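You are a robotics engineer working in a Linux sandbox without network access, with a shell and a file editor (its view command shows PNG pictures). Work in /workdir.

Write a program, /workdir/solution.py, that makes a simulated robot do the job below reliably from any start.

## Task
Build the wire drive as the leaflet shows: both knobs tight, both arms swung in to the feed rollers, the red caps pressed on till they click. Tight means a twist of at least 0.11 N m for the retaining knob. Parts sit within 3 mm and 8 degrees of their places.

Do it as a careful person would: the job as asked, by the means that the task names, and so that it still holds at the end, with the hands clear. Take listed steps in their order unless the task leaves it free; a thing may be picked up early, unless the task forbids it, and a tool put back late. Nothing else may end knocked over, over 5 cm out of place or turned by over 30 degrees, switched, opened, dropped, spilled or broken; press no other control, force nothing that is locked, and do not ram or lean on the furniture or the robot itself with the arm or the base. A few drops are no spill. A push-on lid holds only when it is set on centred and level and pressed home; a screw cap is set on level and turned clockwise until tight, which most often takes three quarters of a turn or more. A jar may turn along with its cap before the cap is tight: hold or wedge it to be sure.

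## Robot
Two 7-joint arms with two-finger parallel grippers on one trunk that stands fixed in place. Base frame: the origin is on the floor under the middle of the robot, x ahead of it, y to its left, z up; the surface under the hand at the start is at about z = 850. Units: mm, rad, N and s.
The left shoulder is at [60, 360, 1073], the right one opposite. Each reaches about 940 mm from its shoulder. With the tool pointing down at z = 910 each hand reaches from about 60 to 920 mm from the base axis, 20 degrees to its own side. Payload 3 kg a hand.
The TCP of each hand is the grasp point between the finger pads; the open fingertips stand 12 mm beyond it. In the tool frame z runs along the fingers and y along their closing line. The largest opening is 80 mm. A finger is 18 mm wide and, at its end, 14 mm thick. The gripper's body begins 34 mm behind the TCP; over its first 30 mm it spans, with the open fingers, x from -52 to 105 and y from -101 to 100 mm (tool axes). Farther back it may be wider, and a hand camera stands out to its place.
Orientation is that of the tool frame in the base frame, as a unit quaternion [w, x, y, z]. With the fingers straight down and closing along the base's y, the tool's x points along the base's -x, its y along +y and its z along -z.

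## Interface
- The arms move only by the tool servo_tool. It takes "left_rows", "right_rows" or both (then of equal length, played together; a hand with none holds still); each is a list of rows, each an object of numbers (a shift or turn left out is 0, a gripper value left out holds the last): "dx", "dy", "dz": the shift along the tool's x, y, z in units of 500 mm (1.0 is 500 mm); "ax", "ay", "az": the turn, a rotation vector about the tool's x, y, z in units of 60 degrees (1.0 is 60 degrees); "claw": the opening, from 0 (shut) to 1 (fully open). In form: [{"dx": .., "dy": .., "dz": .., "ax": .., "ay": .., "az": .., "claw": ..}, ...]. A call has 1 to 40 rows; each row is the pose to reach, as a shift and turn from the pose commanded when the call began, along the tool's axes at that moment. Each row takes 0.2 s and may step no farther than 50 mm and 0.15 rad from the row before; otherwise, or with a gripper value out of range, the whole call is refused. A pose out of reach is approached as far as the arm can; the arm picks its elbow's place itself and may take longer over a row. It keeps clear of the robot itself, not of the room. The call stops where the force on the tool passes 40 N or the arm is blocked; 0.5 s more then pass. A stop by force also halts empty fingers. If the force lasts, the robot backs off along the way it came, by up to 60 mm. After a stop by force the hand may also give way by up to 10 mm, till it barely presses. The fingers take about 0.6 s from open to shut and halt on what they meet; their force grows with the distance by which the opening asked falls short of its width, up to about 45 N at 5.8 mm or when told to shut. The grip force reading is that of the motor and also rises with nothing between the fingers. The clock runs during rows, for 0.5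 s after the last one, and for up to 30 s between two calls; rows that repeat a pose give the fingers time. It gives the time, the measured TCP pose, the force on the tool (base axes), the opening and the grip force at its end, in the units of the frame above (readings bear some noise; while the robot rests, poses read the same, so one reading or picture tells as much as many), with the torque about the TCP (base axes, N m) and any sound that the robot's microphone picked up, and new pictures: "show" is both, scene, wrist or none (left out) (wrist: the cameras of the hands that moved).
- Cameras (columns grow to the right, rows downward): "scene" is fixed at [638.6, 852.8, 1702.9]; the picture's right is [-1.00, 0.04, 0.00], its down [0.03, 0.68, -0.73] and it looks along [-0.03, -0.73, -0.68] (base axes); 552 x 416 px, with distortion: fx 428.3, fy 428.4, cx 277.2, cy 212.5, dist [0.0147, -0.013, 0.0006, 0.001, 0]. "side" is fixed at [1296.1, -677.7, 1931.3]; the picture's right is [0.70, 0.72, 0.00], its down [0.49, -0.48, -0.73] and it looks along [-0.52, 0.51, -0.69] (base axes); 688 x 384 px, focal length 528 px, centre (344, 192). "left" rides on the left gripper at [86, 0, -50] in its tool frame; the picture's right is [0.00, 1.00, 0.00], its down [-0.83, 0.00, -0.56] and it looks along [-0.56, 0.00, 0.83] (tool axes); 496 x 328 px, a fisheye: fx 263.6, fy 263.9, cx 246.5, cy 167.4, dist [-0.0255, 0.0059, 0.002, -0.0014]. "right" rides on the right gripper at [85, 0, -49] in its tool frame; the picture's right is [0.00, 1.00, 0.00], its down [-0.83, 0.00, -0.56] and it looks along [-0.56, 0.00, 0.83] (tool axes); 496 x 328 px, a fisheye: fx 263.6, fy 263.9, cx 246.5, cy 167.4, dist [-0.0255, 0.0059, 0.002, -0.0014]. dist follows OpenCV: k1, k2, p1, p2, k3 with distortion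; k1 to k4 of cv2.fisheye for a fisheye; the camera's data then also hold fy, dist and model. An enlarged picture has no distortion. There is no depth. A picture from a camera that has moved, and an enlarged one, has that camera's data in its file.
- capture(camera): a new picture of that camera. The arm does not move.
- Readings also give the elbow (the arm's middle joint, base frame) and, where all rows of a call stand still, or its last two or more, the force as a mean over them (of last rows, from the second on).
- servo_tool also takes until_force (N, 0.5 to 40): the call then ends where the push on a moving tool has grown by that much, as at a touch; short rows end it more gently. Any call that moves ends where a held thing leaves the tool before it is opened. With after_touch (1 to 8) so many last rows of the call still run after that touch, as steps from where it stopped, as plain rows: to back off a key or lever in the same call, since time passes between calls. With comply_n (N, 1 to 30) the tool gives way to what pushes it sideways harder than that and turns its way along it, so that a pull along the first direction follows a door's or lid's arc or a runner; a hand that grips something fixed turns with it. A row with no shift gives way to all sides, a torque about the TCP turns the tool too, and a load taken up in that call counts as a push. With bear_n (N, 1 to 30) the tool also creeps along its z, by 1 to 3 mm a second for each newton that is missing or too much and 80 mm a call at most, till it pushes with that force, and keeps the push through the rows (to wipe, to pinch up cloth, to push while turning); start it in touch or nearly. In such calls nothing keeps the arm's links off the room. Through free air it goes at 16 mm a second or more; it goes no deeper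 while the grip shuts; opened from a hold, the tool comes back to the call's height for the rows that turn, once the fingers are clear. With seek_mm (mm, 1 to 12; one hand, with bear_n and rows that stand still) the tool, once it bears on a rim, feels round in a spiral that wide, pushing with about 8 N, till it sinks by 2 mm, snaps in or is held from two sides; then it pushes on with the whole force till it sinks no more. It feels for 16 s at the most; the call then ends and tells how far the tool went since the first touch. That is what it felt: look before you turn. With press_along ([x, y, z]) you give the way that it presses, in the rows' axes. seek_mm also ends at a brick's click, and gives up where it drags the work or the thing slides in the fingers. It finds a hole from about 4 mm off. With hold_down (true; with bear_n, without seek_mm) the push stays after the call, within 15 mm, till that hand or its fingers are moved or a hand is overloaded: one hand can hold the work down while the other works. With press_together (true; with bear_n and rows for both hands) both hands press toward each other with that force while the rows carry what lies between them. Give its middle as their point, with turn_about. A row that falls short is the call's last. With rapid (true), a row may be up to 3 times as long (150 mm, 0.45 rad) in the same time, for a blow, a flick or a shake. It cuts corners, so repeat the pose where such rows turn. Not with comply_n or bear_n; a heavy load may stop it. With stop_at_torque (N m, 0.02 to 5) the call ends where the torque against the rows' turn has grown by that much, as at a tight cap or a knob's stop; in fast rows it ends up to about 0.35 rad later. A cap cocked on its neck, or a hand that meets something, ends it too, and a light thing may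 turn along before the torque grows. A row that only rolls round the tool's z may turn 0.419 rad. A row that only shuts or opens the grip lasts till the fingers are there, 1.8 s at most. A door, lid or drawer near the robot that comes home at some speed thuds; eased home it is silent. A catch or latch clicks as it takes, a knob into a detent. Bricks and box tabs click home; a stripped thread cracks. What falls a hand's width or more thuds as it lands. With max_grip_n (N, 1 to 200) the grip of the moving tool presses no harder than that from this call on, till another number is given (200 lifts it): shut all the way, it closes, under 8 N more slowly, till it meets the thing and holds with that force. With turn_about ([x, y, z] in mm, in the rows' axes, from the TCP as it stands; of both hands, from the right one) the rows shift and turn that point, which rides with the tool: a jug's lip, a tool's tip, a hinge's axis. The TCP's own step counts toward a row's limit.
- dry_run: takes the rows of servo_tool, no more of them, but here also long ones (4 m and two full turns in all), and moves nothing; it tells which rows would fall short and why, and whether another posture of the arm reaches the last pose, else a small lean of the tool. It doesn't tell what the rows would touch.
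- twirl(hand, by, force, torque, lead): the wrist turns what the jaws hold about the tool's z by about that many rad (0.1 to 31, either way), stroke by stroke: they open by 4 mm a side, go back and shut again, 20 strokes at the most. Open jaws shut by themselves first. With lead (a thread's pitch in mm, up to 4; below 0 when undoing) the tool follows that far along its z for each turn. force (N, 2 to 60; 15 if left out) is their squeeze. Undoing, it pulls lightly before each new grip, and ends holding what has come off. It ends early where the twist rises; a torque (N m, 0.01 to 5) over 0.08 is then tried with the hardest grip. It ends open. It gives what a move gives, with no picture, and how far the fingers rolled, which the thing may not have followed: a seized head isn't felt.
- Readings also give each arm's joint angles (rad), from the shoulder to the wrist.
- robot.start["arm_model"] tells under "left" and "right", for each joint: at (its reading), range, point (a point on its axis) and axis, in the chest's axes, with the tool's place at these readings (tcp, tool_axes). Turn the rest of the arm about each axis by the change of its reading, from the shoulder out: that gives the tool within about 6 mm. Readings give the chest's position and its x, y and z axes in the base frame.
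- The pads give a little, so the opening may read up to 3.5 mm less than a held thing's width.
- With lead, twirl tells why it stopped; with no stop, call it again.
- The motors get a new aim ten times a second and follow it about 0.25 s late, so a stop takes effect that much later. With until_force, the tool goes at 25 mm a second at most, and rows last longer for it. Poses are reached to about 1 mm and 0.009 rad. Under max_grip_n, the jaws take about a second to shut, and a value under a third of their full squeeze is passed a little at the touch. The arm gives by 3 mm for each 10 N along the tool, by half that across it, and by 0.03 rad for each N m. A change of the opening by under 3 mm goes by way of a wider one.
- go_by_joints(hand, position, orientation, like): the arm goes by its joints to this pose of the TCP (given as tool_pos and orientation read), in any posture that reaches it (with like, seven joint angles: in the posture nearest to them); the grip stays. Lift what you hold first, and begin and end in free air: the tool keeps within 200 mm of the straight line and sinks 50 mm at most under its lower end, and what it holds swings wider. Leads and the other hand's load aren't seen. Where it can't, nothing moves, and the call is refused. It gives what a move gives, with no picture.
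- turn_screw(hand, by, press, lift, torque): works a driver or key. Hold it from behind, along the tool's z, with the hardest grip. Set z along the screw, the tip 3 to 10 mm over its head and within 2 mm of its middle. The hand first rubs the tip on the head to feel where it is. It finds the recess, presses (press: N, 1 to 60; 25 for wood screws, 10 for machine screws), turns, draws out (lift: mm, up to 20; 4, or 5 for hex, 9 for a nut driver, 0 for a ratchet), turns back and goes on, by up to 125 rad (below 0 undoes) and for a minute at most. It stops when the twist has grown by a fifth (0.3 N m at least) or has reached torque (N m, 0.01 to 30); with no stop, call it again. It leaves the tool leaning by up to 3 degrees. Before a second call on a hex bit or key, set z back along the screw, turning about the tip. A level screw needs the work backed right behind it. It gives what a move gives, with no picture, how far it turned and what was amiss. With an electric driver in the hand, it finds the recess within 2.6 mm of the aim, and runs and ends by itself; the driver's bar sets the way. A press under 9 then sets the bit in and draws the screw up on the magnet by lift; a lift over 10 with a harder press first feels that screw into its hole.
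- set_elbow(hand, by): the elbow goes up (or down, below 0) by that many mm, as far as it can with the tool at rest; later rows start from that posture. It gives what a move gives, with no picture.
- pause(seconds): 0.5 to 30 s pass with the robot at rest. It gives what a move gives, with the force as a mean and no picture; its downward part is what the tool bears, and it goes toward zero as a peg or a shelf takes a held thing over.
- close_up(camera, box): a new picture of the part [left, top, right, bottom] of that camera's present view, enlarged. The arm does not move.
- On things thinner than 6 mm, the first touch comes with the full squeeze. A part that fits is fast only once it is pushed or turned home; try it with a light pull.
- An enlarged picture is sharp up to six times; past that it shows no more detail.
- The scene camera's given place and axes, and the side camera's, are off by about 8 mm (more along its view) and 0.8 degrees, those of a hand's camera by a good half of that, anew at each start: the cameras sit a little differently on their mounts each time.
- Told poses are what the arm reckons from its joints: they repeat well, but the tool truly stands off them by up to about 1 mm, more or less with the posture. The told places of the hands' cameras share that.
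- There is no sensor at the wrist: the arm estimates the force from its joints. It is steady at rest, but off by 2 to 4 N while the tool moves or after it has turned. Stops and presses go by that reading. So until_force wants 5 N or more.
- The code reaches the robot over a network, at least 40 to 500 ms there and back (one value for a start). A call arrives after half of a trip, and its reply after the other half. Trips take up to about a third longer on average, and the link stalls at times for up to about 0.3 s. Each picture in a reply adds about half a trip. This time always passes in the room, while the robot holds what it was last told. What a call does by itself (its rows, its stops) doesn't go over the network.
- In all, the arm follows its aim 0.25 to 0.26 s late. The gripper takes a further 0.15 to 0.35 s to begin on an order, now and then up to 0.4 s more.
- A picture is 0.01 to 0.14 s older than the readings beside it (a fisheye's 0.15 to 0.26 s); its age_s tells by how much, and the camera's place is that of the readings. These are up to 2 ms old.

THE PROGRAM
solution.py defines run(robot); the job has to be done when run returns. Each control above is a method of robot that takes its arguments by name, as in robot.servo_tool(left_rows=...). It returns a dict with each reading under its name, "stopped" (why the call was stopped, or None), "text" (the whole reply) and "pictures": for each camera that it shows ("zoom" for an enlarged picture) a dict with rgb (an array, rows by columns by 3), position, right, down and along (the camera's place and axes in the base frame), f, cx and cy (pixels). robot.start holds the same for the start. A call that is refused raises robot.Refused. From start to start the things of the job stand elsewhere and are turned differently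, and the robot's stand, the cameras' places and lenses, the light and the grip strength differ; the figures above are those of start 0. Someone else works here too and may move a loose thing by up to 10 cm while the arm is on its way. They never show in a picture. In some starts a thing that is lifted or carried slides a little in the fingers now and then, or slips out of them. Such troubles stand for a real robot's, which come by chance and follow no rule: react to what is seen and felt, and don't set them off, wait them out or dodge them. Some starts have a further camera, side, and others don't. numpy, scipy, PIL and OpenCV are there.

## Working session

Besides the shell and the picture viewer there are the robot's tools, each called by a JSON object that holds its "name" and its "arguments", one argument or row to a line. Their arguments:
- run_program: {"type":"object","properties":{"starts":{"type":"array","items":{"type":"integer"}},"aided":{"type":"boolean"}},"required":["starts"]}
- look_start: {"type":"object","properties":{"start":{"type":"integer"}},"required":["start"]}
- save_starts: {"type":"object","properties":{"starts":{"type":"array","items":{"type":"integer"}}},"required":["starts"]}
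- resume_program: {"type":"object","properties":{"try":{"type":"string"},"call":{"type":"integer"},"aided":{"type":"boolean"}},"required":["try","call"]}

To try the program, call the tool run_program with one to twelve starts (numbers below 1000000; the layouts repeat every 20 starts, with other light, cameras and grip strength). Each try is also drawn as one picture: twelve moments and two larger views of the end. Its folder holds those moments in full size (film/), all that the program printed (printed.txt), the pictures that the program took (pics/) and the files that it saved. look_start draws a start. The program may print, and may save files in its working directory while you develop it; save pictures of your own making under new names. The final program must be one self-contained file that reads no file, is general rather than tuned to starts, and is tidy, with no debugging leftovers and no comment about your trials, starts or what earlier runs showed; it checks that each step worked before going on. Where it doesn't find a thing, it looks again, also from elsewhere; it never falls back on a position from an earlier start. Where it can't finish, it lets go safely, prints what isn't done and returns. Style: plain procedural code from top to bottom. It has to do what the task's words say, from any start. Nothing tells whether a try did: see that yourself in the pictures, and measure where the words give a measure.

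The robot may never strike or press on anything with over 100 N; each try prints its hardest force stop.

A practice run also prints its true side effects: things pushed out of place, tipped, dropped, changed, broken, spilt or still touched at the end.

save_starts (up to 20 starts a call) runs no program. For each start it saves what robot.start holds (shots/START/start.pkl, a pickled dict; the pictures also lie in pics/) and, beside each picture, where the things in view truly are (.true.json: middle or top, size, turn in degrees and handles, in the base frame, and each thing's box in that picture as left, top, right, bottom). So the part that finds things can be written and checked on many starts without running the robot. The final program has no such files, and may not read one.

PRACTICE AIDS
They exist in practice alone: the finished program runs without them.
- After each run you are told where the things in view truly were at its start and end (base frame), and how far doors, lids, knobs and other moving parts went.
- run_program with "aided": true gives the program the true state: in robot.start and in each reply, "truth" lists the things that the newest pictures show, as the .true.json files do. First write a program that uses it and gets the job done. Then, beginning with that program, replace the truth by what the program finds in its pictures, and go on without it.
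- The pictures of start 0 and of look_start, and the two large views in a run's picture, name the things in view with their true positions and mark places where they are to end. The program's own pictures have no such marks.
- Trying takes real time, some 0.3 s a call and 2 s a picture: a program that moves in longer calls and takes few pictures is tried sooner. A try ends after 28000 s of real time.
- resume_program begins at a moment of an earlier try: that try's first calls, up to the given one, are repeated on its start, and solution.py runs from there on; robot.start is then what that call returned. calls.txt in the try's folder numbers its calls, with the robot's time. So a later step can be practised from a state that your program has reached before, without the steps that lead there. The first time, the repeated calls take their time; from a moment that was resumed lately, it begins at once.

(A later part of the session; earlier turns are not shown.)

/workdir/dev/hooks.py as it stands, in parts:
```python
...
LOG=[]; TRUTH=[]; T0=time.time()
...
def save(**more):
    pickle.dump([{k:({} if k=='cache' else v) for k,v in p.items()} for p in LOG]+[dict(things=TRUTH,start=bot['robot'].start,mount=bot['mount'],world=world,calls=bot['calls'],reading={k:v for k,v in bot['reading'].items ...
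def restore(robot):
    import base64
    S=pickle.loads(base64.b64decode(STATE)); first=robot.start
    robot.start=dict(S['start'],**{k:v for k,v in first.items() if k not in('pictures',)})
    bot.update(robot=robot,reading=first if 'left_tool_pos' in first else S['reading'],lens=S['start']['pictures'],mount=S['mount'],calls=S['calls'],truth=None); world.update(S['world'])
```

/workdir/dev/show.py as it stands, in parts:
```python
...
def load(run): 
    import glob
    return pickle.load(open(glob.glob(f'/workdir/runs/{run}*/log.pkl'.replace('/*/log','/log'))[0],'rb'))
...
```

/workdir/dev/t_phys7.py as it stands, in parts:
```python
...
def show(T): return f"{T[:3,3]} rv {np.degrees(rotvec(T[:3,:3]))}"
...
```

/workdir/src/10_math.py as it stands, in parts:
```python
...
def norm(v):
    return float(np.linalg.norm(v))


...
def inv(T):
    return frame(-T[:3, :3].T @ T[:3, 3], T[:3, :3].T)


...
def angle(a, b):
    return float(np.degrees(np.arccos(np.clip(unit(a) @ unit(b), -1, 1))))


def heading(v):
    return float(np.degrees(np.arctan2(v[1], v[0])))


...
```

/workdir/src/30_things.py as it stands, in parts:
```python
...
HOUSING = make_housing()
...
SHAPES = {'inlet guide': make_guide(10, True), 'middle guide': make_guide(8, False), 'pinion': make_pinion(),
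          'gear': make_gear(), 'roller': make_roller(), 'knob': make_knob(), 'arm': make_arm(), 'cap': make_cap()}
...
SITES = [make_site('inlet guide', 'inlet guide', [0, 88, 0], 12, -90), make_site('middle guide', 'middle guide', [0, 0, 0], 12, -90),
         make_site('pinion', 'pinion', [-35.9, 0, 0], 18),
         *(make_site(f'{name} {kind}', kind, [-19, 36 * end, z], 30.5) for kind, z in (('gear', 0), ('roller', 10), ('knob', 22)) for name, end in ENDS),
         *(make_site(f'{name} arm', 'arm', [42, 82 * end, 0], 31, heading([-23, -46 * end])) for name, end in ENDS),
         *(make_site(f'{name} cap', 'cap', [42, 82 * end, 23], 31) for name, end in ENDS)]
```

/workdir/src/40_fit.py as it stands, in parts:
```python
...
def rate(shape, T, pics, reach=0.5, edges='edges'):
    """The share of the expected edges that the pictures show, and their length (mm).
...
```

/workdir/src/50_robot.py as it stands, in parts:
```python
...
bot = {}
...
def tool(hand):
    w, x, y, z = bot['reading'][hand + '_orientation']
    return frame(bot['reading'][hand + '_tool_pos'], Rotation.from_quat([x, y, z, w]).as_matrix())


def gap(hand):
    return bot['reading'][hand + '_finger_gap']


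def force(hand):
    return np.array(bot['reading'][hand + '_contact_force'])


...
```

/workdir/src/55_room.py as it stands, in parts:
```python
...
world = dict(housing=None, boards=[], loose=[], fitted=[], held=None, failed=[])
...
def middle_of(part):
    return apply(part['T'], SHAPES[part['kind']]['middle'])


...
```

```bash
cd /workdir && cat src/70_plan* src/75_handle* src/80_install* src/90_run*; cat dev/hooks.py dev/build.py dev/lib.py dev/show.py dev/plan.py dev/data.py
```

```text
# ---------------------------------------------------------------- planning grips
# A grip G is the tool's pose in the part's frame; its inverse P is the part's pose in the tool's frame.

ROOM = 1.2
SWUNG_OUT = 12.0
LEANED = np.array([frame(axes=ry(tilt) @ DOWN) for tilt in range(-60, 70, 3)])
LOWEST_FINGER = (LEANED[:, 2, :3] @ FINGER.T).min(1)
LOWEST_BODY = (LEANED[:, 2, :3] @ BODY.T).min(1) - 4


def bite(hold, G):
    """How much (mm) of a hold's patch lies well under the pads; G is in the hold's frame."""
    x, _, z = apply(inv(G), hold['patch']).T
    return np.clip(np.min([9 - np.abs(x), z + 6, TIP - z], axis=0) / 3, 0, 1).mean() * hold['height']


def upright_grips(part):
    """Grips along the part's axis, in which it can go straight on its pins, as (cost, grip, width)."""
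    shape = SHAPES[part['kind']]
    for hold, higher in itertools.product(shape['holds'], (0, 2.5, 5)):
        G = frame([0, 0, shape['tips'] + TIP + higher], DOWN)
        if bite(hold, G) > 4 and hold['width'] < 30 + 20 * is_round(part['kind']):
            for spin in hold['spins']:
                yield higher + 3 * (hold is not shape['holds'][0]), hold['T'] @ turned(G, rz(spin)), hold['width']


def drop_costs(kind, P):
    """For each lean of the tool, how far from upright a part is once let go, and how far the hand is above its foot."""
    poses = LEANED @ P
    tilt = np.degrees(np.arccos(np.clip(poses[:, 2, 2], -1, 1)))
    askew = np.abs(wrap(tilt, 90))
    foot = lowest(SHAPES[kind]['solids'], poses)
    tube_down = (kind == 'inlet guide') & (poses[:, 2, 0] < -0.5)
    cost = np.where((askew < 23) & ~tube_down & (LOWEST_FINGER - foot > ROOM), 100 * np.round(tilt / 90) + askew, np.inf)
    return cost, LOWEST_BODY - foot


def leaned_grips(part):
    """Grips from which the part can be put down again, cheaper the nearer to upright that is."""
    shape, T = SHAPES[part['kind']], part['T']
    floor = lowest(shape['solids'], T)
    for hold in shape['holds']:
        for spin in hold['spins']:
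            base = hold['T'] @ frame(axes=rz(spin + heading(T[2, :3]) * (len(hold['spins']) > 2)))
            up = (T @ base)[2, :3]
            for tilt in range(-48, 64, 6) if abs(up[1]) < 0.3 else ():
                aim = frame([0, 0, hold['aim']], ry(heading([up[2], up[0]]) + tilt) @ DOWN)
                for aside, back in itertools.product((-6, -3, 0, 3, 6), (0, 2, 4, 6, 8, 10)):
                    G = aim @ frame([aside, 0, -back])
                    level = (T @ base @ G)[2]
                    if min((FINGER @ level[:3]).min(), (BODY @ level[:3]).min() - 4) + level[3] > min(floor, table_level() + 1) + ROOM:
                        held = bite(hold, G)
                        cost, spare = drop_costs(part['kind'], inv(base @ G))
                        if held > 4.5 and np.isfinite(cost[spare > ROOM]).any():
                            yield (cost[spare > ROOM].min() + 1.5 * max(12 - held, 0) + 0.3 * abs(aside) + 0.05 * abs(tilt), base @ G,
                                   hold['width'])


def reachable(hand, *poses):
    """Whether the arm can take these poses, the first of which must not have failed it before."""
    return not any(hand == who and norm(T[:3, 3] - poses[0][:3, 3]) < 15 and norm(rotvec(T[:3, :3] @ poses[0][:3, :3].T)) < 0.4
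                   for who, T in world['failed']) and all(solve(hand, T) is not None for T in poses)


def way_in(part, G, width, solids):
    """The widest opening with which the fingers get round a part, and the room that they have; None if there is none."""
    goal, own = part['T'] @ G, moved(SHAPES[part['kind']]['solids'], inv(G))
    if room_for(goal, width, solids) > ROOM and distance(own, finger_points(width + 1.5)).min() > 0:
        for opening in width + 14, width + 9, width + 6:
            if room_for(goal, opening, solids) > ROOM and min(room_for(frame([0, 0, -back]), opening, own) for back in (0, 8, 16)) > 1.7:
                room = min(room_for(backed(goal, back), opening, solids) for back in (4, 12, 24, 40))
                if room > ROOM:
                    return opening, room


def way_on(hand, site, P, width):
    """The pose (in the housing's frame) in which a held part goes on its pins with room for the hand, or None."""
    kind, H = site['kind'], world['housing']
    solids = near(obstacles(), apply(H, site['seat'][:3, 3]), 150)
    spins = [SWUNG_OUT * np.sign(site['seat'][1, 3])] if kind == 'arm' else range(0, 360, 10 if is_round(kind) else SHAPES[kind]['period'])
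    options = []
    for spin in spins:
        seat = site['seat'] @ frame(axes=rz(spin))
        goal = H @ seat @ inv(P)
        ends = [goal] + [H @ site['seat'] @ inv(P)] * (kind == 'arm')
        room = min(room_for(shifted(T, [0, 0, 1.5]), opening, solids) for T in ends for opening in (width, width + 7))
        if room > 1.5:
            options.append((min(room, 3.5) - 0.004 * abs(wrap(heading(-goal[:3, 0]) - bearing(hand, goal[:3, 3]) + 45)), seat, ends))
    for _, seat, ends in sorted(options, key=lambda option: -option[0]):
        if reachable(hand, *ends, shifted(ends[0], [0, 0, 70])):
            return seat


def plan_pick(part, site):
    """The hand, grip, width and opening with which to take a part: straight to its site if that can be done."""
    hands = hands_for(middle_of(part), apply(world['housing'], site['seat'][:3, 3]))
    solids = near(obstacles(part), middle_of(part), 220)
    options, checked = [], {}
    for cost, G, width in upright_grips(part) if part['T'][2, 2] > 0.6 else ():
        way = way_in(part, G, width, solids)
        if way:
            options.append((cost - 0.4 * (way[0] - width) - 1.5 * min(way[1], 5), G, width, way[0]))
    for hand in hands:
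        for _, G, width, opening in sorted(options, key=lambda option: option[0] + 0.01 * abs(
                wrap(heading(-(part['T'] @ option[1])[:3, 0]) - bearing(hand, middle_of(part)) + 45))):
            alike = (hand, width, G[2, 3], is_round(part['kind']) or heading(G[:3, 0]))
            if checked.get(alike, True) and reachable(hand, part['T'] @ G, backed(part['T'] @ G, 40)):
                checked[alike] = way_on(hand, site, inv(G), width) is not None
                if checked[alike]:
                    return hand, G, width, opening
    options = []
    for cost, G, width in sorted(leaned_grips(part), key=lambda grip: grip[0]):
        if options and cost > min(option[0] for option in options):
            break
        way = way_in(part, G, width, solids)
        for hand in hands if way else ():
            if reachable(hand, part['T'] @ G, backed(part['T'] @ G, 40)):
                options.append((cost + 0.4 * (width + 14 - way[0]) + 1.5 * max(4 - way[1], 0) + 4 * hands.index(hand), hand, G, width, way[0]))
                break
    if not options:
        raise Trouble(f'there is no way to grip the {part["kind"]}')
    return min(options, key=lambda option: option[0])[1:]


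def free_spots(hand, site):
    """Places on the boards, else on the table, where a part can be put down and taken up again; the best first."""
    H, spots = world['housing'], []
    others = moved(HOUSING['solids'], H) + [solid for part in world['loose'] for solid in solids_of(part)]
    for x, y in itertools.product(range(-170, 130, 20), range(-440, 441, 20)):
        spot = apply(H, [x, y, -PLATE_HEIGHT])
        inside = max([(BOARD_SIZE[:2] / 2 - np.abs(apply(inv(T), spot)[:2])).min() for T in world['boards']] + [-99])
        spot[2] += BOARD_SIZE[2] * (inside > 0)
        free = distance(others, spot[None])[0]
        stretch = min(max(norm(p[:2] - shoulder(who)[:2]) for p in (spot, apply(H, site['seat'][:3, 3]))) for who in SIDE)
        if abs(inside + 10) > 35 and free > 45 and norm(spot[:2] - shoulder(hand)[:2]) < 780:
            spots.append((min(free, 110) + min(abs(inside), 45) - 60 * (inside < 0) - max(stretch - 660, 0)
                          - 0.06 * norm(spot - tool(hand)[:3, 3]), spot))
    return [spot for _, spot in sorted(spots, key=lambda spot: -spot[0])]


def plan_drop(hand, site, P, width):
    """The tool's pose at which to let go of a held part, as near to upright as can be."""
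    shape, solids, spots = SHAPES[site['kind']], obstacles(), free_spots(hand, site)
    cost, spare = drop_costs(site['kind'], P)
    cost = cost + np.where(spare > ROOM, 0, np.where(spare > -12, 8, np.inf))
    for some in spots[:24], spots[24:200:4]:
        for i in np.argsort(cost)[:np.isfinite(cost).sum()]:
            for spot in some:
                close = near(solids, spot, 230)
                for turn in 0, -30, 30, -60, 60, -90, 90, -120, 120, -150, 150, 180:
                    goal = turned(LEANED[i], rz(bearing(hand, spot) - 45 + turn))
                    goal = shifted(goal, spot - np.r_[apply(goal @ P, shape['middle'])[:2], lowest(shape['solids'], goal @ P)])
                    if all(room_for(backed(goal, back), width + 10, close) > ROOM + back / 10 for back in (0, 20)) and distance(
                            close, apply(shifted(goal @ P, [0, 0, 8]), shape['edges'][::9, :3])).min() > 7 and reachable(hand, goal, backed(goal, 40)):
                        return goal
    raise Trouble(f'there is no place to put the {site["kind"]} down')


# ---------------------------------------------------------------- picking up and putting down

def picture_of(hand, kind, T, margin):
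    span = apply(T, SHAPES[kind]['edges'][:, :3])
    middle = (span.min(0) + span.max(0)) / 2
    return zoom(hand, middle, np.linalg.norm(span - middle, axis=1).max() + margin)


def best_of(shape, starts, pic, weight, count=4):
    """The best fit from the likeliest of many starts, and the share of its edges found."""
    starts = sorted(starts, key=lambda T: -merit(shape, T, [pic], 1.2, 'rough'))[:count]
    T = max((refine(shape, T, [pic], weight, 1.5, 0.35) for T in starts), key=lambda T: merit(shape, T, [pic], 0.4))
    return T, rate(shape, T, [pic], 0.4)[0]


def check_held():
    held = world['held']
    if abs(gap(held['hand']) - held['width'] + 1) > 3.2:
        raise Trouble(f'the {held["kind"]} is not in the fingers')


def measure_held():
    """Finds the held part's pose in the fingers with the hand's camera; tells whether it could."""
    check_held()
    held = world['held']
    shape, here = SHAPES[held['kind']], tool(held['hand'])
    pic = picture_of(held['hand'], held['kind'], here @ held['P'], 6)
    axes = np.kron(np.eye(2), here[:3, :3])
    loose, stiff = (axes @ np.diag([0.1, 1, 0.1, roll, pitch, 20]) @ axes.T for roll, pitch in ((3000, 100), (1e6, 1e6)))
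    for shifts, pitches in ((-3, -1.5, 0, 1.5, 3), (0, -6, 6)), (range(-10, 11, 2), range(-24, 25, 8)):
        starts = [here @ frame([x, 0, z], ry(pitch)) @ held['P'] for x in shifts for z in shifts for pitch in pitches]
        T, share = best_of(shape, starts, pic, loose, 5)
        if share > 0.42:
            break
    if share < 0.3:
        return False
    axis = (here @ held['P'])[:3, 2]
    if angle(T[:3, 2], axis) < 3:
        T = turned(T, swing(T[:3, 2], axis), apply(T, shape['middle']))
        T = fit(shape, T, [pic], [0.8, 0.6, 0.45, 0.35], (T, stiff))
    held['P'] = inv(here) @ T
    return True


def pick(part, hand, G, width, opening):
    """Takes up a part, after a last look from just above it."""
    kind, shape = part['kind'], SHAPES[part['kind']]
    world['failed'].append((hand, part['T'] @ G))
    park(OTHER[hand])
    travel(hand, backed(part['T'] @ G, 40), opening)
    pic = picture_of(hand, kind, part['T'], 8)
    starts = [shifted(part['T'], [x, y, 0]) for x in (-2, 0, 2) for y in (-2, 0, 2)]
    T, share = best_of(shape, starts, pic, np.diag([0.05, 0.05, 1e4, 1e8, 1e8, 100]), 3)
    if share < 0.27:
        world['failed'].pop()
        raise Trouble(f'the {kind} is no longer where it was')
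    if is_round(kind):
        G = inv(T) @ shifted(part['T'], T[:3, 3] - part['T'][:3, 3]) @ G
    goal = T @ G
    settle(hand, backed(goal, 24), 80)
    if feel(hand, goal, 7, speed=25) and (inv(tool(hand)) @ goal)[2, 3] > 2:
        raise Trouble(f'the fingers met something on their way to the {kind}')
    forget(part)
    world['held'] = dict(hand=hand, kind=kind, width=width, P=inv(G))
    grip(hand, 0)
    check_held()
    go(hand, shifted(tool(hand), [0, 0, 45]), 70)
    check_held()
    world['failed'].pop()


def let_go(hand, wider):
    """Opens the fingers by that much and draws them back; gives the part as it was held."""
    held, world['held'] = world['held'], None
    part = dict(kind=held['kind'], T=tool(hand) @ held['P'], merit=2 * SURE, handled=True)
    grip(hand, held['width'] + wider, 4)
    go(hand, backed(tool(hand), 40), 70)
    return part


def put_down(site):
    """Lays the held part on a free spot, turned as far toward upright as the hand can."""
    held = world['held']
    hand, solids = held['hand'], SHAPES[held['kind']]['solids']
    goal = plan_drop(hand, site, held['P'], held['width'])
    floor = lowest(solids, goal @ held['P'])
    world['failed'].append((hand, goal))
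    travel(hand, shifted(goal, [0, 0, 30]))
    measure_held()
    goal = shifted(goal, [0, 0, floor - lowest(solids, goal @ held['P'])])
    settle(hand, shifted(goal, [0, 0, 8]))
    if feel(hand, goal, 6, speed=12) and tool(hand)[2, 3] > goal[2, 3] + 4:
        raise Trouble(f'the hand met something as it put the {held["kind"]} down')
    world['failed'].pop()
    world['loose'].append(let_go(hand, 10))


# ---------------------------------------------------------------- putting parts on

KNOB_TORQUE = 0.18


def fitted_solids():
    return [solid for part in world['fitted'] for solid in solids_of(part)]


def measure_site(hand, site):
    """Brings the housing's pose up to date from a picture of a site, taken past the held part."""
    H, held = world['housing'], world['held']
    pic = zoom(hand, apply(H, [*site['seat'][:2, 3], site['top']]), 75)
    pic['screens'] += fitted_solids() + moved(SHAPES[held['kind']]['solids'], tool(hand) @ held['P'])
    weight = np.diag([0.3, 0.3, 1e4, 1e8, 1e8, 1e4])
    for shifts in (0,), (-3, 0, 3), (-9, -6, -3, 0, 3, 6, 9):
        starts = [shifted(H, [x, y, 0]) for x in shifts for y in shifts]
        T = max((fit(HOUSING, T, [pic], [2.5, 2, 1.5, 1, 0.7, 0.5, 0.5], (T, weight)) for T in starts), key=lambda T: merit(HOUSING, T, [pic]))
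        if rate(HOUSING, T, [pic])[0] > 0.35:
            break
    if rate(HOUSING, T, [pic])[0] < 0.22:
        raise Trouble('the housing is not where it was')
    move_housing(T)


def on_pin(hand, site, T):
    """Pictures a part that should be on its pin somewhere above the seat T; gives its pose, or None."""
    shape = SHAPES[site['kind']]
    rise = site['top'] - site['seat'][2, 3]
    pic = picture_of(hand, site['kind'], shifted(T, [0, 0, rise / 2]), rise / 2 + 5)
    pic['screens'] += fitted_solids()
    starts = [shifted(T, [x, y, z]) for z in np.arange(0, rise + 1, 1.5) for x, y in ((0, 0), (1.5, 0), (-1.5, 0), (0, 1.5), (0, -1.5))]
    found, share = best_of(shape, starts, pic, np.diag([0.3, 0.3, 0.02, 1e5, 1e5, 20]), 6)
    return found if share > 0.27 else None


def slide_on(hand, site, goal):
    """Lowers the held part over its pin until the tool is at goal, feeling for the bore if it meets the rim."""
    rise = site['top'] - site['seat'][2, 3]
    settle(hand, shifted(goal, [0, 0, rise + 3]))
    for push in 7, 12, 0, 12, 0, 14:
        if push:
            feel(hand, shifted(tool(hand), [0, 0, goal[2, 3] - tool(hand)[2, 3] - 0.7 * push]), push)
        else:
            play(hand, [tool(hand)] * 2, bear_n=10, seek_mm=3)
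        check_held()
        if tool(hand)[2, 3] < goal[2, 3] + 2:
            return
    raise Trouble(f'the {site["name"]} does not go on')


def swing_in(hand, site):
    """Turns the held arm about its post until its roller meets the feed roller."""
    now = tool(hand) @ world['held']['P']
    home = heading((world['housing'] @ site['seat'])[:3, 0]) - 1.8 * np.sign(site['seat'][1, 3])
    goal = turned(shifted(tool(hand), [0, 0, 0.4]), rz(wrap(home - heading(now[:3, 0]))), now[:3, 3])
    play(hand, path(hand, goal, 20) + [goal])


def press_home(hand):
    """Presses the held cap until it clicks."""
    for push in 10, 16, 24, 32:
        if 'snap' in bot['heard'] or 'click' in bot['heard']:
            return
        feel(hand, shifted(tool(hand), [0, 0, -2 - 0.65 * push]), push, speed=12)
    if 'snap' not in bot['heard'] and 'click' not in bot['heard']:
        raise Trouble('the cap does not click')


def screw_on(hand, site, goal):
    """Sets the held knob on its stud and turns it down until it is tight."""
    rise, G = site['top'] - site['seat'][2, 3], inv(world['held']['P'])
    seat = goal @ world['held']['P']
    settle(hand, shifted(goal, [0, 0, rise + 3]))
    if not feel(hand, shifted(goal, [0, 0, rise - 7]), 6, speed=12):
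        raise Trouble('the knob did not meet its stud')
    check_held()
    world['held'], height = None, rise
    for by in 8, 14, 14, 14, 14, 14, 14:
        tight = 'twist' in str(call('twirl', hand=hand, by=by, force=25, torque=KNOB_TORQUE, lead=1.25)['stopped'])
        knob = on_pin(hand, site, seat)
        if knob is not None:
            seat, height = shifted(seat, (knob - seat)[:3, 3] * [1, 1, 0]), knob[2, 3] - seat[2, 3]
            if tight and height < 2:
                go(hand, shifted(tool(hand), [0, 0, 40]), 70)
                return seat
            settle(hand, frame(knob[:3, 3] + [0, 0, G[2, 3]], tool(hand)[:3, :3]))
    raise Trouble('the knob does not go down tight')


def install(site):
    """Puts the held part in its place; gives False, still holding it, if it does not lie right in the fingers for that."""
    held, kind = world['held'], site['kind']
    hand, rise = held['hand'], site['top'] - site['seat'][2, 3]
    for attempt in range(2):
        straight = angle(held['P'][:3, 2], [0, 0, -1]) < (3 if kind == 'knob' else 10) and (kind != 'knob' or abs(held['P'][0, 3]) < 1.5)
        seat = way_on(hand, site, held['P'], held['width']) if straight else None
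        if seat is None:
            return False
        if attempt == 0:
            travel(hand, shifted(world['housing'] @ seat @ inv(held['P']), [0, 0, rise + 30]))
            if not measure_held():
                return False
    go(hand, shifted(world['housing'] @ seat @ inv(held['P']), [0, 0, rise + 30]))
    measure_site(hand, site)
    goal = world['housing'] @ seat @ inv(held['P'])
    bot['heard'] = ''
    if kind == 'knob':
        T = screw_on(hand, site, goal)
    else:
        slide_on(hand, site, goal)
        if kind == 'arm':
            swing_in(hand, site)
        if kind == 'cap':
            press_home(hand)
        T = let_go(hand, 6)['T']
        T = shifted(T, (world['housing'] @ seat - T)[:3, 3] * [0, 0, 1])
        found = on_pin(hand, site, T)
        if found is None or found[2, 3] > T[2, 3] + 2.5:
            raise Trouble(f'the {site["name"]} is not seen in its place')
    world['fitted'].append(dict(kind=kind, T=T, merit=np.inf))
    return True


# ---------------------------------------------------------------- the job

def recover(site):
    """After trouble: draws the hands back, lays down what they still hold, and looks at what lies there."""
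    held = world['held']
    low = min(SIDE, key=lambda hand: tool(hand)[2, 3])
    point = tool(low)[:3, 3]
    if held and abs(gap(held['hand']) - held['width'] + 1) < 3.2:
        go(held['hand'], shifted(tool(held['hand']), [0, 0, 45]), 50)
        measure_held()
        put_down(site)
    else:
        world['held'] = None
        if held:
            grip(low, held['width'] + 8)
        go(low, backed(tool(low), 40), 60)
        look_around(point)


def fit_part(site):
    """Finds a part for a site and handles it, as often as it takes, until it is in its place."""
    for _ in range(12):
        try:
            if world['held']:
                recover(site)
            part = find_part(site)
            pick(part, *plan_pick(part, site))
            if measure_held() and install(site):
                return
            put_down(site)
        except Trouble as trouble:
            print(f'{site["name"]}: {trouble}')
            with contextlib.suppress(Trouble):
                recover(site)
    raise Trouble(f'the {site["name"]} could not be fitted')


def run(robot):
    connect(robot)
    try:
        find_housing()
        for hand in 'left', 'right':
            calibrate(hand)
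        survey(list(COUNT))
        for site in SITES:
            fit_part(site)
        print('The wire drive is built.')
    except Trouble as trouble:
        print(f'Stopped: {trouble}. Not done:', ', '.join(site['name'] for site in SITES[len(world['fitted']):]))
    for hand in SIDE:
        with contextlib.suppress(Trouble):
            park(hand)
# ---- development hooks (not part of the final program)
import pickle, time, traceback
LOG=[]; TRUTH=[]; T0=time.time()
np.set_printoptions(precision=2,suppress=True,linewidth=200)
_call=call
def call(name,**k):
    r=_call(name,**k)
    for t in r.get('truth') or []:
        if 'size' in t and 'centre' in t and not any(u['name']==t['name'] and norm(np.subtract(u['centre'],t['centre']))<3 for u in TRUTH): TRUTH.append(t)
    bot['truth']=r.get('truth'); bot['calls']=bot.get('calls',0)+1
    return r
_zoom=zoom
def zoom(hand,point,radius,*a,**k):
    p=_zoom(hand,point,radius,*a,**k); p.update(tag=bot.get('tag',''),truth=bot['truth'],hand=hand,gap=gap(hand),point=np.array(point),radius=radius,call=bot['calls'])
    LOG.append(p); return p
_mosaic=mosaic
def mosaic(hand,point,radius):
    p=_mosaic(hand,point,radius); p['truth']=[t for q in LOG[-4:] for t in q['truth'] or []]; del LOG[-4:]; LOG.append(p); return p
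def save(**more):
    pickle.dump([{k:({} if k=='cache' else v) for k,v in p.items()} for p in LOG]+[dict(things=TRUTH,start=bot['robot'].start,mount=bot['mount'],world=world,calls=bot['calls'],reading={k:v for k,v in bot['reading'].items() if k!='pictures'},tag='end',**more)],open('log.pkl','wb'))
def restore(robot):
    import base64
    S=pickle.loads(base64.b64decode(STATE)); first=robot.start
    robot.start=dict(S['start'],**{k:v for k,v in first.items() if k not in('pictures',)})
    bot.update(robot=robot,reading=first if 'left_tool_pos' in first else S['reading'],lens=S['start']['pictures'],mount=S['mount'],calls=S['calls'],truth=None); world.update(S['world'])
import sys,glob,pickle,base64,numpy as np
args=[a for a in sys.argv[1:] if not a.startswith('@')]
parts=sorted(glob.glob('/workdir/src/[0-9]*.py'))+['/workdir/dev/'+a for a in args]
s=''.join(open(p).read() for p in parts).rstrip()+'\n'
for a in sys.argv[1:]:
    if a.startswith('@'):
        S=pickle.load(open(f'/workdir/runs/{a[1:]}/log.pkl','rb'))[-1]; S.setdefault('calls',43); S.pop('things')
        S['start']={'arm_model':S['start']['arm_model'],'pictures':{h:dict(S['start']['pictures'][h],rgb=np.zeros((328,496,0))) for h in('left','right')}}
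        s+=f"STATE={base64.b64encode(pickle.dumps(S))!r}\n"; print('calls',S['calls'])
compile(s,'solution.py','exec'); open('/workdir/solution.py','w').write(s); print(len(s.splitlines()),'lines')
import sys,glob,pickle,time
import numpy as np, cv2
from scipy.spatial.transform import Rotation
from scipy.optimize import least_squares
from scipy import ndimage
for _f in sorted(glob.glob('/workdir/src/[0-9]*.py')): exec(compile(open(_f).read(),_f,'exec'))
sys.path.insert(0,'/workdir/dev')
from show import load,sheet
def mkpic(p,delta=np.eye(4)):
    M=Rotation.from_matrix(np.array([p['right'],p['down'],p['along']]).T).as_matrix()
    told=frame(p['position'],M)
    return dict(rgb=p['rgb'],told=told,cam=told@delta,f=p['f'],mid=np.array([p['cx'],p['cy']])-0.5,cache={},screens=[],hand=p.get('hand'))
def draw(pic,items,reach=0.5,scale=1,edges='edges'):
    im=cv2.resize(pic['rgb'],None,fx=scale,fy=scale,interpolation=cv2.INTER_CUBIC) if scale!=1 else pic['rgb'].copy()
    for shape,T in items:
        pts,across,miss,good,w=match(shape,T,pic,reach,edges)
        for u,g in zip(project(pic,pts)[0],good):
            u=(u+.5)*scale-.5
            cv2.circle(im,(int(round(u[0]*8)),int(round(u[1]*8))),8,(0,255,0) if g>.5 else (255,0,255),-1,cv2.LINE_AA,3)
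    return im
import pickle,sys,numpy as np,cv2
def load(run): 
    import glob
    return pickle.load(open(glob.glob(f'/workdir/runs/{run}*/log.pkl'.replace('/*/log','/log'))[0],'rb'))
def sheet(ims,cols,out='/workdir/m.png',scale=1.0,labels=None):
    ims=[cv2.resize(i,None,fx=scale,fy=scale,interpolation=cv2.INTER_AREA if scale<1 else cv2.INTER_CUBIC) if scale!=1 else i for i in ims]
    h=max(i.shape[0] for i in ims); w=max(i.shape[1] for i in ims); rows=(len(ims)+cols-1)//cols
    W=np.zeros((h*rows,w*cols,3),np.uint8)
    for k,i in enumerate(ims):
        if i.ndim==2: i=np.dstack([i]*3)
        y,x=h*(k//cols),w*(k%cols); W[y:y+i.shape[0],x:x+i.shape[1]]=i
        cv2.putText(W,str(labels[k] if labels else k),(x+3,y+14),0,0.45,(255,255,0),1,cv2.LINE_AA)
    cv2.imwrite(out,W[:,:,::-1])
if __name__=='__main__':
    L=load(sys.argv[1]); idx=eval(sys.argv[2]) if sys.argv[2]!='all' else range(len(L))
    sheet([L[i]['rgb'] for i in idx],int(sys.argv[3]),scale=float(sys.argv[4]) if len(sys.argv)>4 else 1,labels=[f"{i} {L[i]['tag']}" for i in idx])
exec(open('/workdir/dev/data.py').read())
cv2.setNumThreads(1)
import os
def settle_flat(kind,T):
    up=T[2,:3]; flats=[[0,0,1],[0,0,-1]]+([unit(up*[1,1,0])] if is_round(kind) else [*np.eye(3)[:2],*-np.eye(3)[:2]])
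    f=max(flats,key=lambda f:up@f); fl=lowest(SHAPES[kind]['solids'],T); T=turned(T,swing(T[:3,:3]@f,[0,0,1]),apply(T,SHAPES[kind]['middle']))
    return shifted(T,[0,0,fl-lowest(SHAPES[kind]['solids'],T)])
def one(s):
    L,th=setup(s); E=load(f'0??_start{s}/')[-1]; out=f'== {s}\n'; world['boards']=pickle.load(open(f'/tmp/det{s}.pkl','rb'))[1]; C={}
    class R: start=E['start']
    bot.update(robot=R,reading=dict(E['reading'])); world.update(held=None,failed=[])
    f=f'/tmp/parts{s}.pkl'
    if not os.path.exists(f):
        for p in L:
            if p['tag'].startswith('C '): C.setdefault((p['tag'][2:],tuple(p['point'].round(1))),[]).append(p)
        pickle.dump([settled(examine(k,pics,np.array(c),14),pics) for (k,c),pics in C.items()],open(f,'wb'))
    world['loose']=pickle.load(open(f,'rb'))
    for site in SITES:
        kind=site['kind']; place=apply(world['housing'],site['seat'][:3,3]*[1,3,1]); t0=time.time()
        part=min((p for p in world['loose'] if p['kind']==kind),key=lambda p:norm(middle_of(p)-place)); o=f" {site['name']:13}"
        try:
          for n in range(5):
            hand,G,width,opening=plan_pick(part,site); g=part['T']@G; forget(part); bot['reading'][hand+'_tool_pos']=g[:3,3]
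            h=[h for h in SHAPES[kind]['holds'] if h['width']==width][0]
            o+=f" | t{angle(part['T'][:3,2],[0,0,1]):.0f} {hand[0]} lean{angle(g[:3,2],[0,0,-1])*np.sign(g[2,0]):.0f} w{width}+{opening-width}"
            P=inv(G); seat=way_on(hand,site,P,width) if angle(P[:3,2],[0,0,-1])<3 else None
            if seat is not None:
                o+=f" ON room {room_for(world['housing']@seat@G,width+7,obstacles()):.1f}"; world['fitted'].append(dict(kind=kind,T=world['housing']@site['seat'],merit=np.inf)); break
            d=plan_drop(hand,site,P,width); T=d@P
            o+=f" drop lean{angle(d[:3,2],[0,0,-1])*np.sign(d[2,0]):.0f} t{angle(T[:3,2],[0,0,1]):.0f} at{(T[:2,3]-world['housing'][:2,3]).round()}"
            part=dict(kind=kind,T=settle_flat(kind,T),merit=99); world['loose'].append(part)
        except Trouble as e: o+=f' TROUBLE {e}'
        if 'drop' in o or 'TROUBLE' in o or '-a' in sys.argv or 'lean0' not in o.replace('-','') or '+14' not in o: out+=o+f' {time.time()-t0:.0f}s\n'
    return out
if __name__=='__main__':
    from multiprocessing import Pool
    for o in Pool(2).imap(one,[int(a) for a in sys.argv[1:] if a[0]!='-'] or STARTS): print(o,end='',flush=True)
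exec(open('/workdir/dev/lib.py').read())
np.set_printoptions(precision=2,suppress=True,linewidth=200)
NAMES={'inlet wire guide':'inlet guide','middle wire guide':'middle guide','drive pinion':'pinion','gear wheel':'gear','feed roller':'roller','retaining knob':'knob','pressure arm':'arm','pivot cap':'cap'}
STARTS=[61,66,68,69,70,71,73]
def setup(run):
    L=load(run if '_' in str(run) else f'0??_start{run}/'); E=L[-1]; world.update(E['world']); world.update(boards=[],loose=[],fitted=[]); bot.update(mount=E['mount'])
    th={}
    for p in L[:-1]:
        if p['tag'] in('A','B'):
            for t in p['truth']:
                if 'size' in t and 'centre' in t and (t['name'] in NAMES or 'board' in t['name']): th[(t['name'],tuple(np.round(np.array(t['centre'])/4)))]=t
    return L[:-1],list(th.values())
```

```bash
cd /workdir && cat > dev/t_full.py <<'EOF'
# ---- development wrapper: traces the steps into trace.txt and keeps snapshots for resuming
import copy
SNAP={}; TR=open('trace.txt','w')
def say(*a):
    print(f"[{bot.get('calls',0):4d} {bot['reading'].get('time_s',0):6.0f}s]",*a,file=TR,flush=True)
def pose_s(T):
    return f"{np.round(T[:3,3],1)} tilt {angle(T[:3,2],[0,0,1]):.0f} yaw {heading(T[:3,0]):.0f}"
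def traced(name,after=None,tag=None):
    f=globals()[name]
    def g(*a,**k):
        old=bot.get('tag',''); bot['tag']=tag or name; t0=time.process_time(); n0=len(LOG)
        try: r=f(*a,**k)
        except Trouble as e:
            say(f'   {name} TROUBLE: {e}',f'pics {n0}..{len(LOG)-1}'); raise
        finally: bot['tag']=old
        if after: say(f'   {name}:',after(r,*a,**k),f'(cpu {time.process_time()-t0:.0f}s'+(f', pics {n0}..{len(LOG)-1})' if len(LOG)>n0 else ')'))
        return r
    globals()[name]=g
_best_of=best_of
def best_of(shape,starts,pic,weight,count=4):
    T,share=_best_of(shape,starts,pic,weight,count); bot['share']=share
    pic['fit']=([k for k in SHAPES if SHAPES[k] is shape][0],T); return T,share
_move_housing=move_housing
def move_housing(T):
    bot['hmove']=np.r_[(T-world['housing'])[:3,3],heading(T[:3,0])-heading(world['housing'][:3,0])]; _move_housing(T); LOG[-1]['fit']=('housing',T); bot['share']=rate(HOUSING,T,[LOG[-1]])[0]
_play=play
def play(hand,poses,opening=None,**o):
    r=_play(hand,poses,opening,**o)
    if 'until_force' in o or 'bear_n' in o or r['stopped']:
        say('      play',{k:v for k,v in o.items()},'->',np.round(tool(hand)[:3,3],1),'aim',np.round(poses[-1][:3,3],1),'F',np.round(force(hand),1),'gap',gap(hand),'|',str(r['stopped'])[:70],'|',' '.join(l for l in r['text'].splitlines() if l.startswith('heard') or 'seek' in l or 'felt' in l)[:160])
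    return r
_call2=call
def call(name,**k):
    r=_call2(name,**k)
    if name=='twirl': say('      twirl',k['by'],'->',np.round(tool(k['hand'])[:3,3],1),'gap',gap(k['hand']),str(r['stopped'])[:70],'|',[l for l in r['text'].splitlines() if 'roll' in l][:1])
    elif any(l.startswith('heard') for l in r['text'].splitlines()): say('      HEARD',[l for l in r['text'].splitlines() if l.startswith('heard')])
    return r
def loose_s(): return '; '.join(f"{p['kind']} {np.round(middle_of(p)-world['housing'][:3,3])} t{angle(p['T'][:3,2],[0,0,1]):.0f} m{p['merit']:.0f}" for p in world['loose'])
traced('find_housing',lambda r:pose_s(world['housing']))
traced('calibrate',lambda r,h:h+' '+str(np.round(world['housing'][:3,3],2))+f" yaw {heading(world['housing'][:3,0]):.2f}")
traced('survey',lambda r,*a:f"{len(world['boards'])} boards; "+loose_s())
traced('look_around',lambda r,*a:loose_s())
def _ins(r,part,site):
    if r: LOG[-1]['fit']=LOG[-2]['fit']=(r['kind'],r['T'])
    return 'None' if r is None else pose_s(r['T'])+f" share {r['share']:.2f} moved {norm(middle_of(r)-middle_of(part)):.1f}"
traced('inspect',_ins)
traced('plan_pick',lambda r,part,site:f"{r[0]} lean {angle((part['T']@r[1])[:3,2],[0,0,-1]):.0f} yaw {heading(-(part['T']@r[1])[:3,0]):.0f} width {r[2]} open {r[3]} inhand tilt {angle(inv(r[1])[:3,2],[0,0,-1]):.0f}")
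traced('pick',lambda r,part,hand,*a:f"gap {gap(hand)} share {bot['share']:.2f} P {pose_s(world['held']['P'])}")
traced('measure_held',lambda r:f"{r} share {bot['share']:.2f} P {np.round(world['held']['P'][:3,3],2)} axis {np.round(world['held']['P'][:3,2],3)}")
traced('measure_site',lambda r,*a:f"share {bot['share']:.2f} moved {np.round(bot['hmove'],2)}")
traced('on_pin',lambda r,h,s,T:f"share {bot['share']:.2f} "+('None' if r is None else f"off {np.round((r-world['housing']@s['seat'])[:3,3],2)} yaw {heading(r[:3,0]):.1f}"))
traced('plan_drop',lambda r,h,s,P,w:f"at {np.round(r[:3,3]-world['housing'][:3,3])} lean {angle(r[:3,2],[0,0,-1]):.0f} part tilt {angle((r@P)[:3,2],[0,0,1]):.0f}")
traced('put_down',lambda r,*a:'')
traced('install',lambda r,s:r)
traced('recover',lambda r,s:'')
_fit_part=fit_part
def fit_part(site):
    SNAP[site['name']]=copy.deepcopy(dict(world=world,mount=bot['mount'],calls=bot['calls'],reading={k:v for k,v in bot['reading'].items() if k!='pictures'}))
    say('==',site['name']); _fit_part(site)
_run=run
def run(robot):
    try:
        if 'STATE' in globals():
            restore(robot); g=globals(); g['connect']=g['find_housing']=lambda *a:None; g['calibrate']=lambda h:None
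            keep=g['survey']
            def once(*a): g['survey']=keep
            g['survey']=once; done=len(world['fitted']); fp=g['fit_part']
            g['fit_part']=lambda site:None if SITES.index(site)<done and False else (None if [s['name'] for s in SITES].index(site['name'])<done else fp(site))
        _run(robot)
    except Exception:
        traceback.print_exc(); say(traceback.format_exc())
    say('end; real',round(time.time()-T0))
    for p in LOG: p['rgb']=cv2.imencode('.jpg',p['rgb'],[cv2.IMWRITE_JPEG_QUALITY,97,cv2.IMWRITE_JPEG_SAMPLING_FACTOR,cv2.IMWRITE_JPEG_SAMPLING_FACTOR_444])[1]
    save(snap=SNAP)
EOF
python3 - <<'EOF'
import re
s=open('/workdir/dev/build.py').read()
s=s.replace("S=pickle.load(open(f'/workdir/runs/{a[1:]}/log.pkl','rb'))[-1]; S.setdefault('calls',43); S.pop('things')",
"run,_,name=a[1:].partition(':'); S=pickle.load(open(glob.glob(f'/workdir/runs/{run}/log.pkl')[0],'rb'))[-1]; S.pop('things'); S.update(S.pop('snap')[name])")
open('/workdir/dev/build.py','w').write(s)
s=open('/workdir/dev/show.py').read()
s=s.replace("    return pickle.load(open(glob.glob(f'/workdir/runs/{run}*/log.pkl'.replace('/*/log','/log'))[0],'rb'))",
"""    L=pickle.load(open(sorted(glob.glob(f'/workdir/runs/{run}*/log.pkl'.replace('/*/log','/log')))[0],'rb'))
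    for p in L:
        if 'rgb' in p and p['rgb'].ndim<3: p['rgb']=cv2.imdecode(p['rgb'],1)
    return L""")
open('/workdir/dev/show.py','w').write(s)
EOF
python3 -c "import cv2;print(cv2.__version__, cv2.IMWRITE_JPEG_SAMPLING_FACTOR_444)"; python3 dev/build.py hooks.py t_full.py; df -h /workdir | tail -1; du -sh runs; ls runs | tail -5; ls runs/$(ls runs | tail -1)
```

```text
4.12.0 1118481
1807 lines
/dev/vda        252G  3.4G   78G   5% /
1.9G	runs
016_start69
016_start70
016_start71
016_start72
016_start73
calls.txt
film
film.png
log.pkl
pics
printed.txt
solution.py
```

{"name": "run_program", "arguments": {
  "starts": [17,0]
}}

```text
start 17: the program did not end by itself; ended at 782 s after 441 calls; force stops 0; side effects: none; picture: runs/017_start17/film.png
truly, at the start (base frame, mm): middle wire guide middle [556.0, -197.0, 881.0], turned -5.0 degrees; inlet wire guide middle [527.0, 302.0, 881.0], turned -4.0 degrees; drive pinion middle [448.0, 238.0, 876.0], turned -121.0 degrees; gear wheel middle [586.0, 405.0, 871.0], turned -32.0 degrees; feed roller middle [589.0, -345.0, 872.0], turned 38.0 degrees; pressure arm middle [656.0, 333.0, 878.0], turned 4.0 degrees; gear wheel middle [458.0, 167.0, 855.0], turned 94.0 degrees; feed roller middle [654.0, -173.0, 856.0], turned 1.0 degrees; pressure arm middle [486.0, -382.0, 878.0], turned -155.0 degrees; retaining knob middle [670.0, -276.0, 875.0], turned -135.0 degrees; pivot cap middle [617.0, 193.0, 858.0], turned 160.0 degrees; retaining knob middle [457.0, -24.0, 859.0], turned 75.0 degrees; pivot cap middle [614.0, -255.0, 874.0], turned -101.0 degrees; roller board middle [575.0, -295.0, 858.0], turned -90.0 degrees; gear board middle [575.0, 315.0, 858.0], turned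 -90.0 degrees; steel test strip middle [530.0, -540.0, 853.0], turned -87.0 degrees
truly, at the end (base frame, mm): middle wire guide middle [561.0, 17.0, 915.0], turned -90.0 degrees; inlet wire guide middle [561.0, 96.0, 915.0], turned -90.0 degrees; drive pinion middle [525.0, 17.0, 910.0], turned -99.0 degrees; gear wheel middle [543.0, -19.0, 905.0], turned -71.0 degrees; feed roller middle [543.0, -19.0, 916.0], turned 8.0 degrees; pressure arm middle [656.0, 333.0, 878.0], turned 4.0 degrees; gear wheel middle [542.0, 53.0, 905.0], turned 140.0 degrees; feed roller middle [542.0, 53.0, 916.0], turned 154.0 degrees; pressure arm middle [486.0, -382.0, 878.0], turned -155.0 degrees; retaining knob middle [670.0, -276.0, 875.0], turned -135.0 degrees; pivot cap middle [617.0, 193.0, 858.0], turned 160.0 degrees; retaining knob middle [542.0, 53.0, 932.0], turned 117.0 degrees; pivot cap middle [614.0, -255.0, 874.0], turned -101.0 degrees; wire drive housing middle [574.0, 10.0, 890.0], turned -90.0 degrees; knurled fixture pin middle [800.0, 50.0, 859.0], turned -90.0 degrees; flat fixture stop middle [800.0, 28.0, 856.0], turned -90.0 degrees
truly, parts that move: emergency stop knob slides from 0 (shut) to 7 (open) mm: 0 at the start, 0 to 0 on the way, 0 at the end; axis far button slides from 0 (shut) to 4 (open) mm: -0 at the start, -0 to -0 on the way, -0 at the end; axis carriage slides from 0 (shut) to 1300 (open) mm: 0 at the start, 0 to 0 on the way, 0 at the end
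first gear: the first gear is not seen in its place
first gear: the first gear is not seen in its place

start 0: the program ran to its end; ended at 1243 s after 544 calls; force stops 0; side effects: none; picture: runs/017_start0/film.png
truly, at the start (base frame, mm): middle wire guide middle [648.0, -311.0, 881.0], turned 83.0 degrees; inlet wire guide middle [422.0, 250.0, 865.0], turned 157.0 degrees; drive pinion middle [433.0, 137.0, 860.0], turned 95.0 degrees; gear wheel middle [477.0, 354.0, 871.0], turned 130.0 degrees; feed roller middle [435.0, 61.0, 856.0], turned 95.0 degrees; pressure arm middle [667.0, 326.0, 878.0], turned -78.0 degrees; gear wheel middle [576.0, 380.0, 871.0], turned 1.0 degrees; feed roller middle [526.0, -231.0, 872.0], turned 90.0 degrees; pressure arm middle [431.0, -98.0, 862.0], turned 49.0 degrees; retaining knob middle [607.0, -180.0, 859.0], turned 76.0 degrees; pivot cap middle [509.0, 222.0, 874.0], turned 52.0 degrees; retaining knob middle [625.0, -259.0, 875.0], turned -58.0 degrees; pivot cap middle [615.0, -140.0, 858.0], turned 93.0 degrees; roller board middle [575.0, -295.0, 858.0], turned -90.0 degrees; gear board middle [575.0, 315.0, 858.0], turned -90.0 degrees; wire drive housing middle [575.0, 10.0, 890.0], turned -90.0 degrees
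truly, at the end (base frame, mm): middle wire guide middle [561.0, 17.0, 915.0], turned 90.0 degrees; inlet wire guide middle [561.0, 96.0, 915.0], turned -90.0 degrees; drive pinion middle [525.0, 17.0, 910.0], turned 127.0 degrees; gear wheel middle [542.0, 53.0, 905.0], turned 99.0 degrees; feed roller middle [542.0, 53.0, 916.0], turned 29.0 degrees; pressure arm middle [589.0, 73.0, 912.0], turned -118.0 degrees; gear wheel middle [543.0, -19.0, 905.0], turned -40.0 degrees; feed roller middle [542.0, -19.0, 916.0], turned 54.0 degrees; pressure arm middle [590.0, -39.0, 912.0], turned 119.0 degrees; retaining knob middle [542.0, 53.0, 931.0], turned 156.0 degrees; pivot cap middle [603.0, 99.0, 931.0], turned 65.0 degrees; retaining knob middle [543.0, -19.0, 931.0], turned -71.0 degrees; pivot cap middle [604.0, -65.0, 931.0], turned -22.0 degrees; emergency stop knob middle [340.0, 634.0, 932.0], slid to 0.0 (shut 0.0, open 7.0); gear board middle [575.0, 315.0, 858.0], turned -90.0 degrees; roller board middle [575.0, -295.0, 858.0], turned -90.0 degrees
truly, parts that move: emergency stop knob slides from 0 (shut) to 7 (open) mm: 0 at the start, 0 to 0 on the way, 0 at the end; axis carriage slides from 0 (shut) to 1300 (open) mm: 0 at the start, 0 to 0 on the way, 0 at the end
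The wire drive is built.
```

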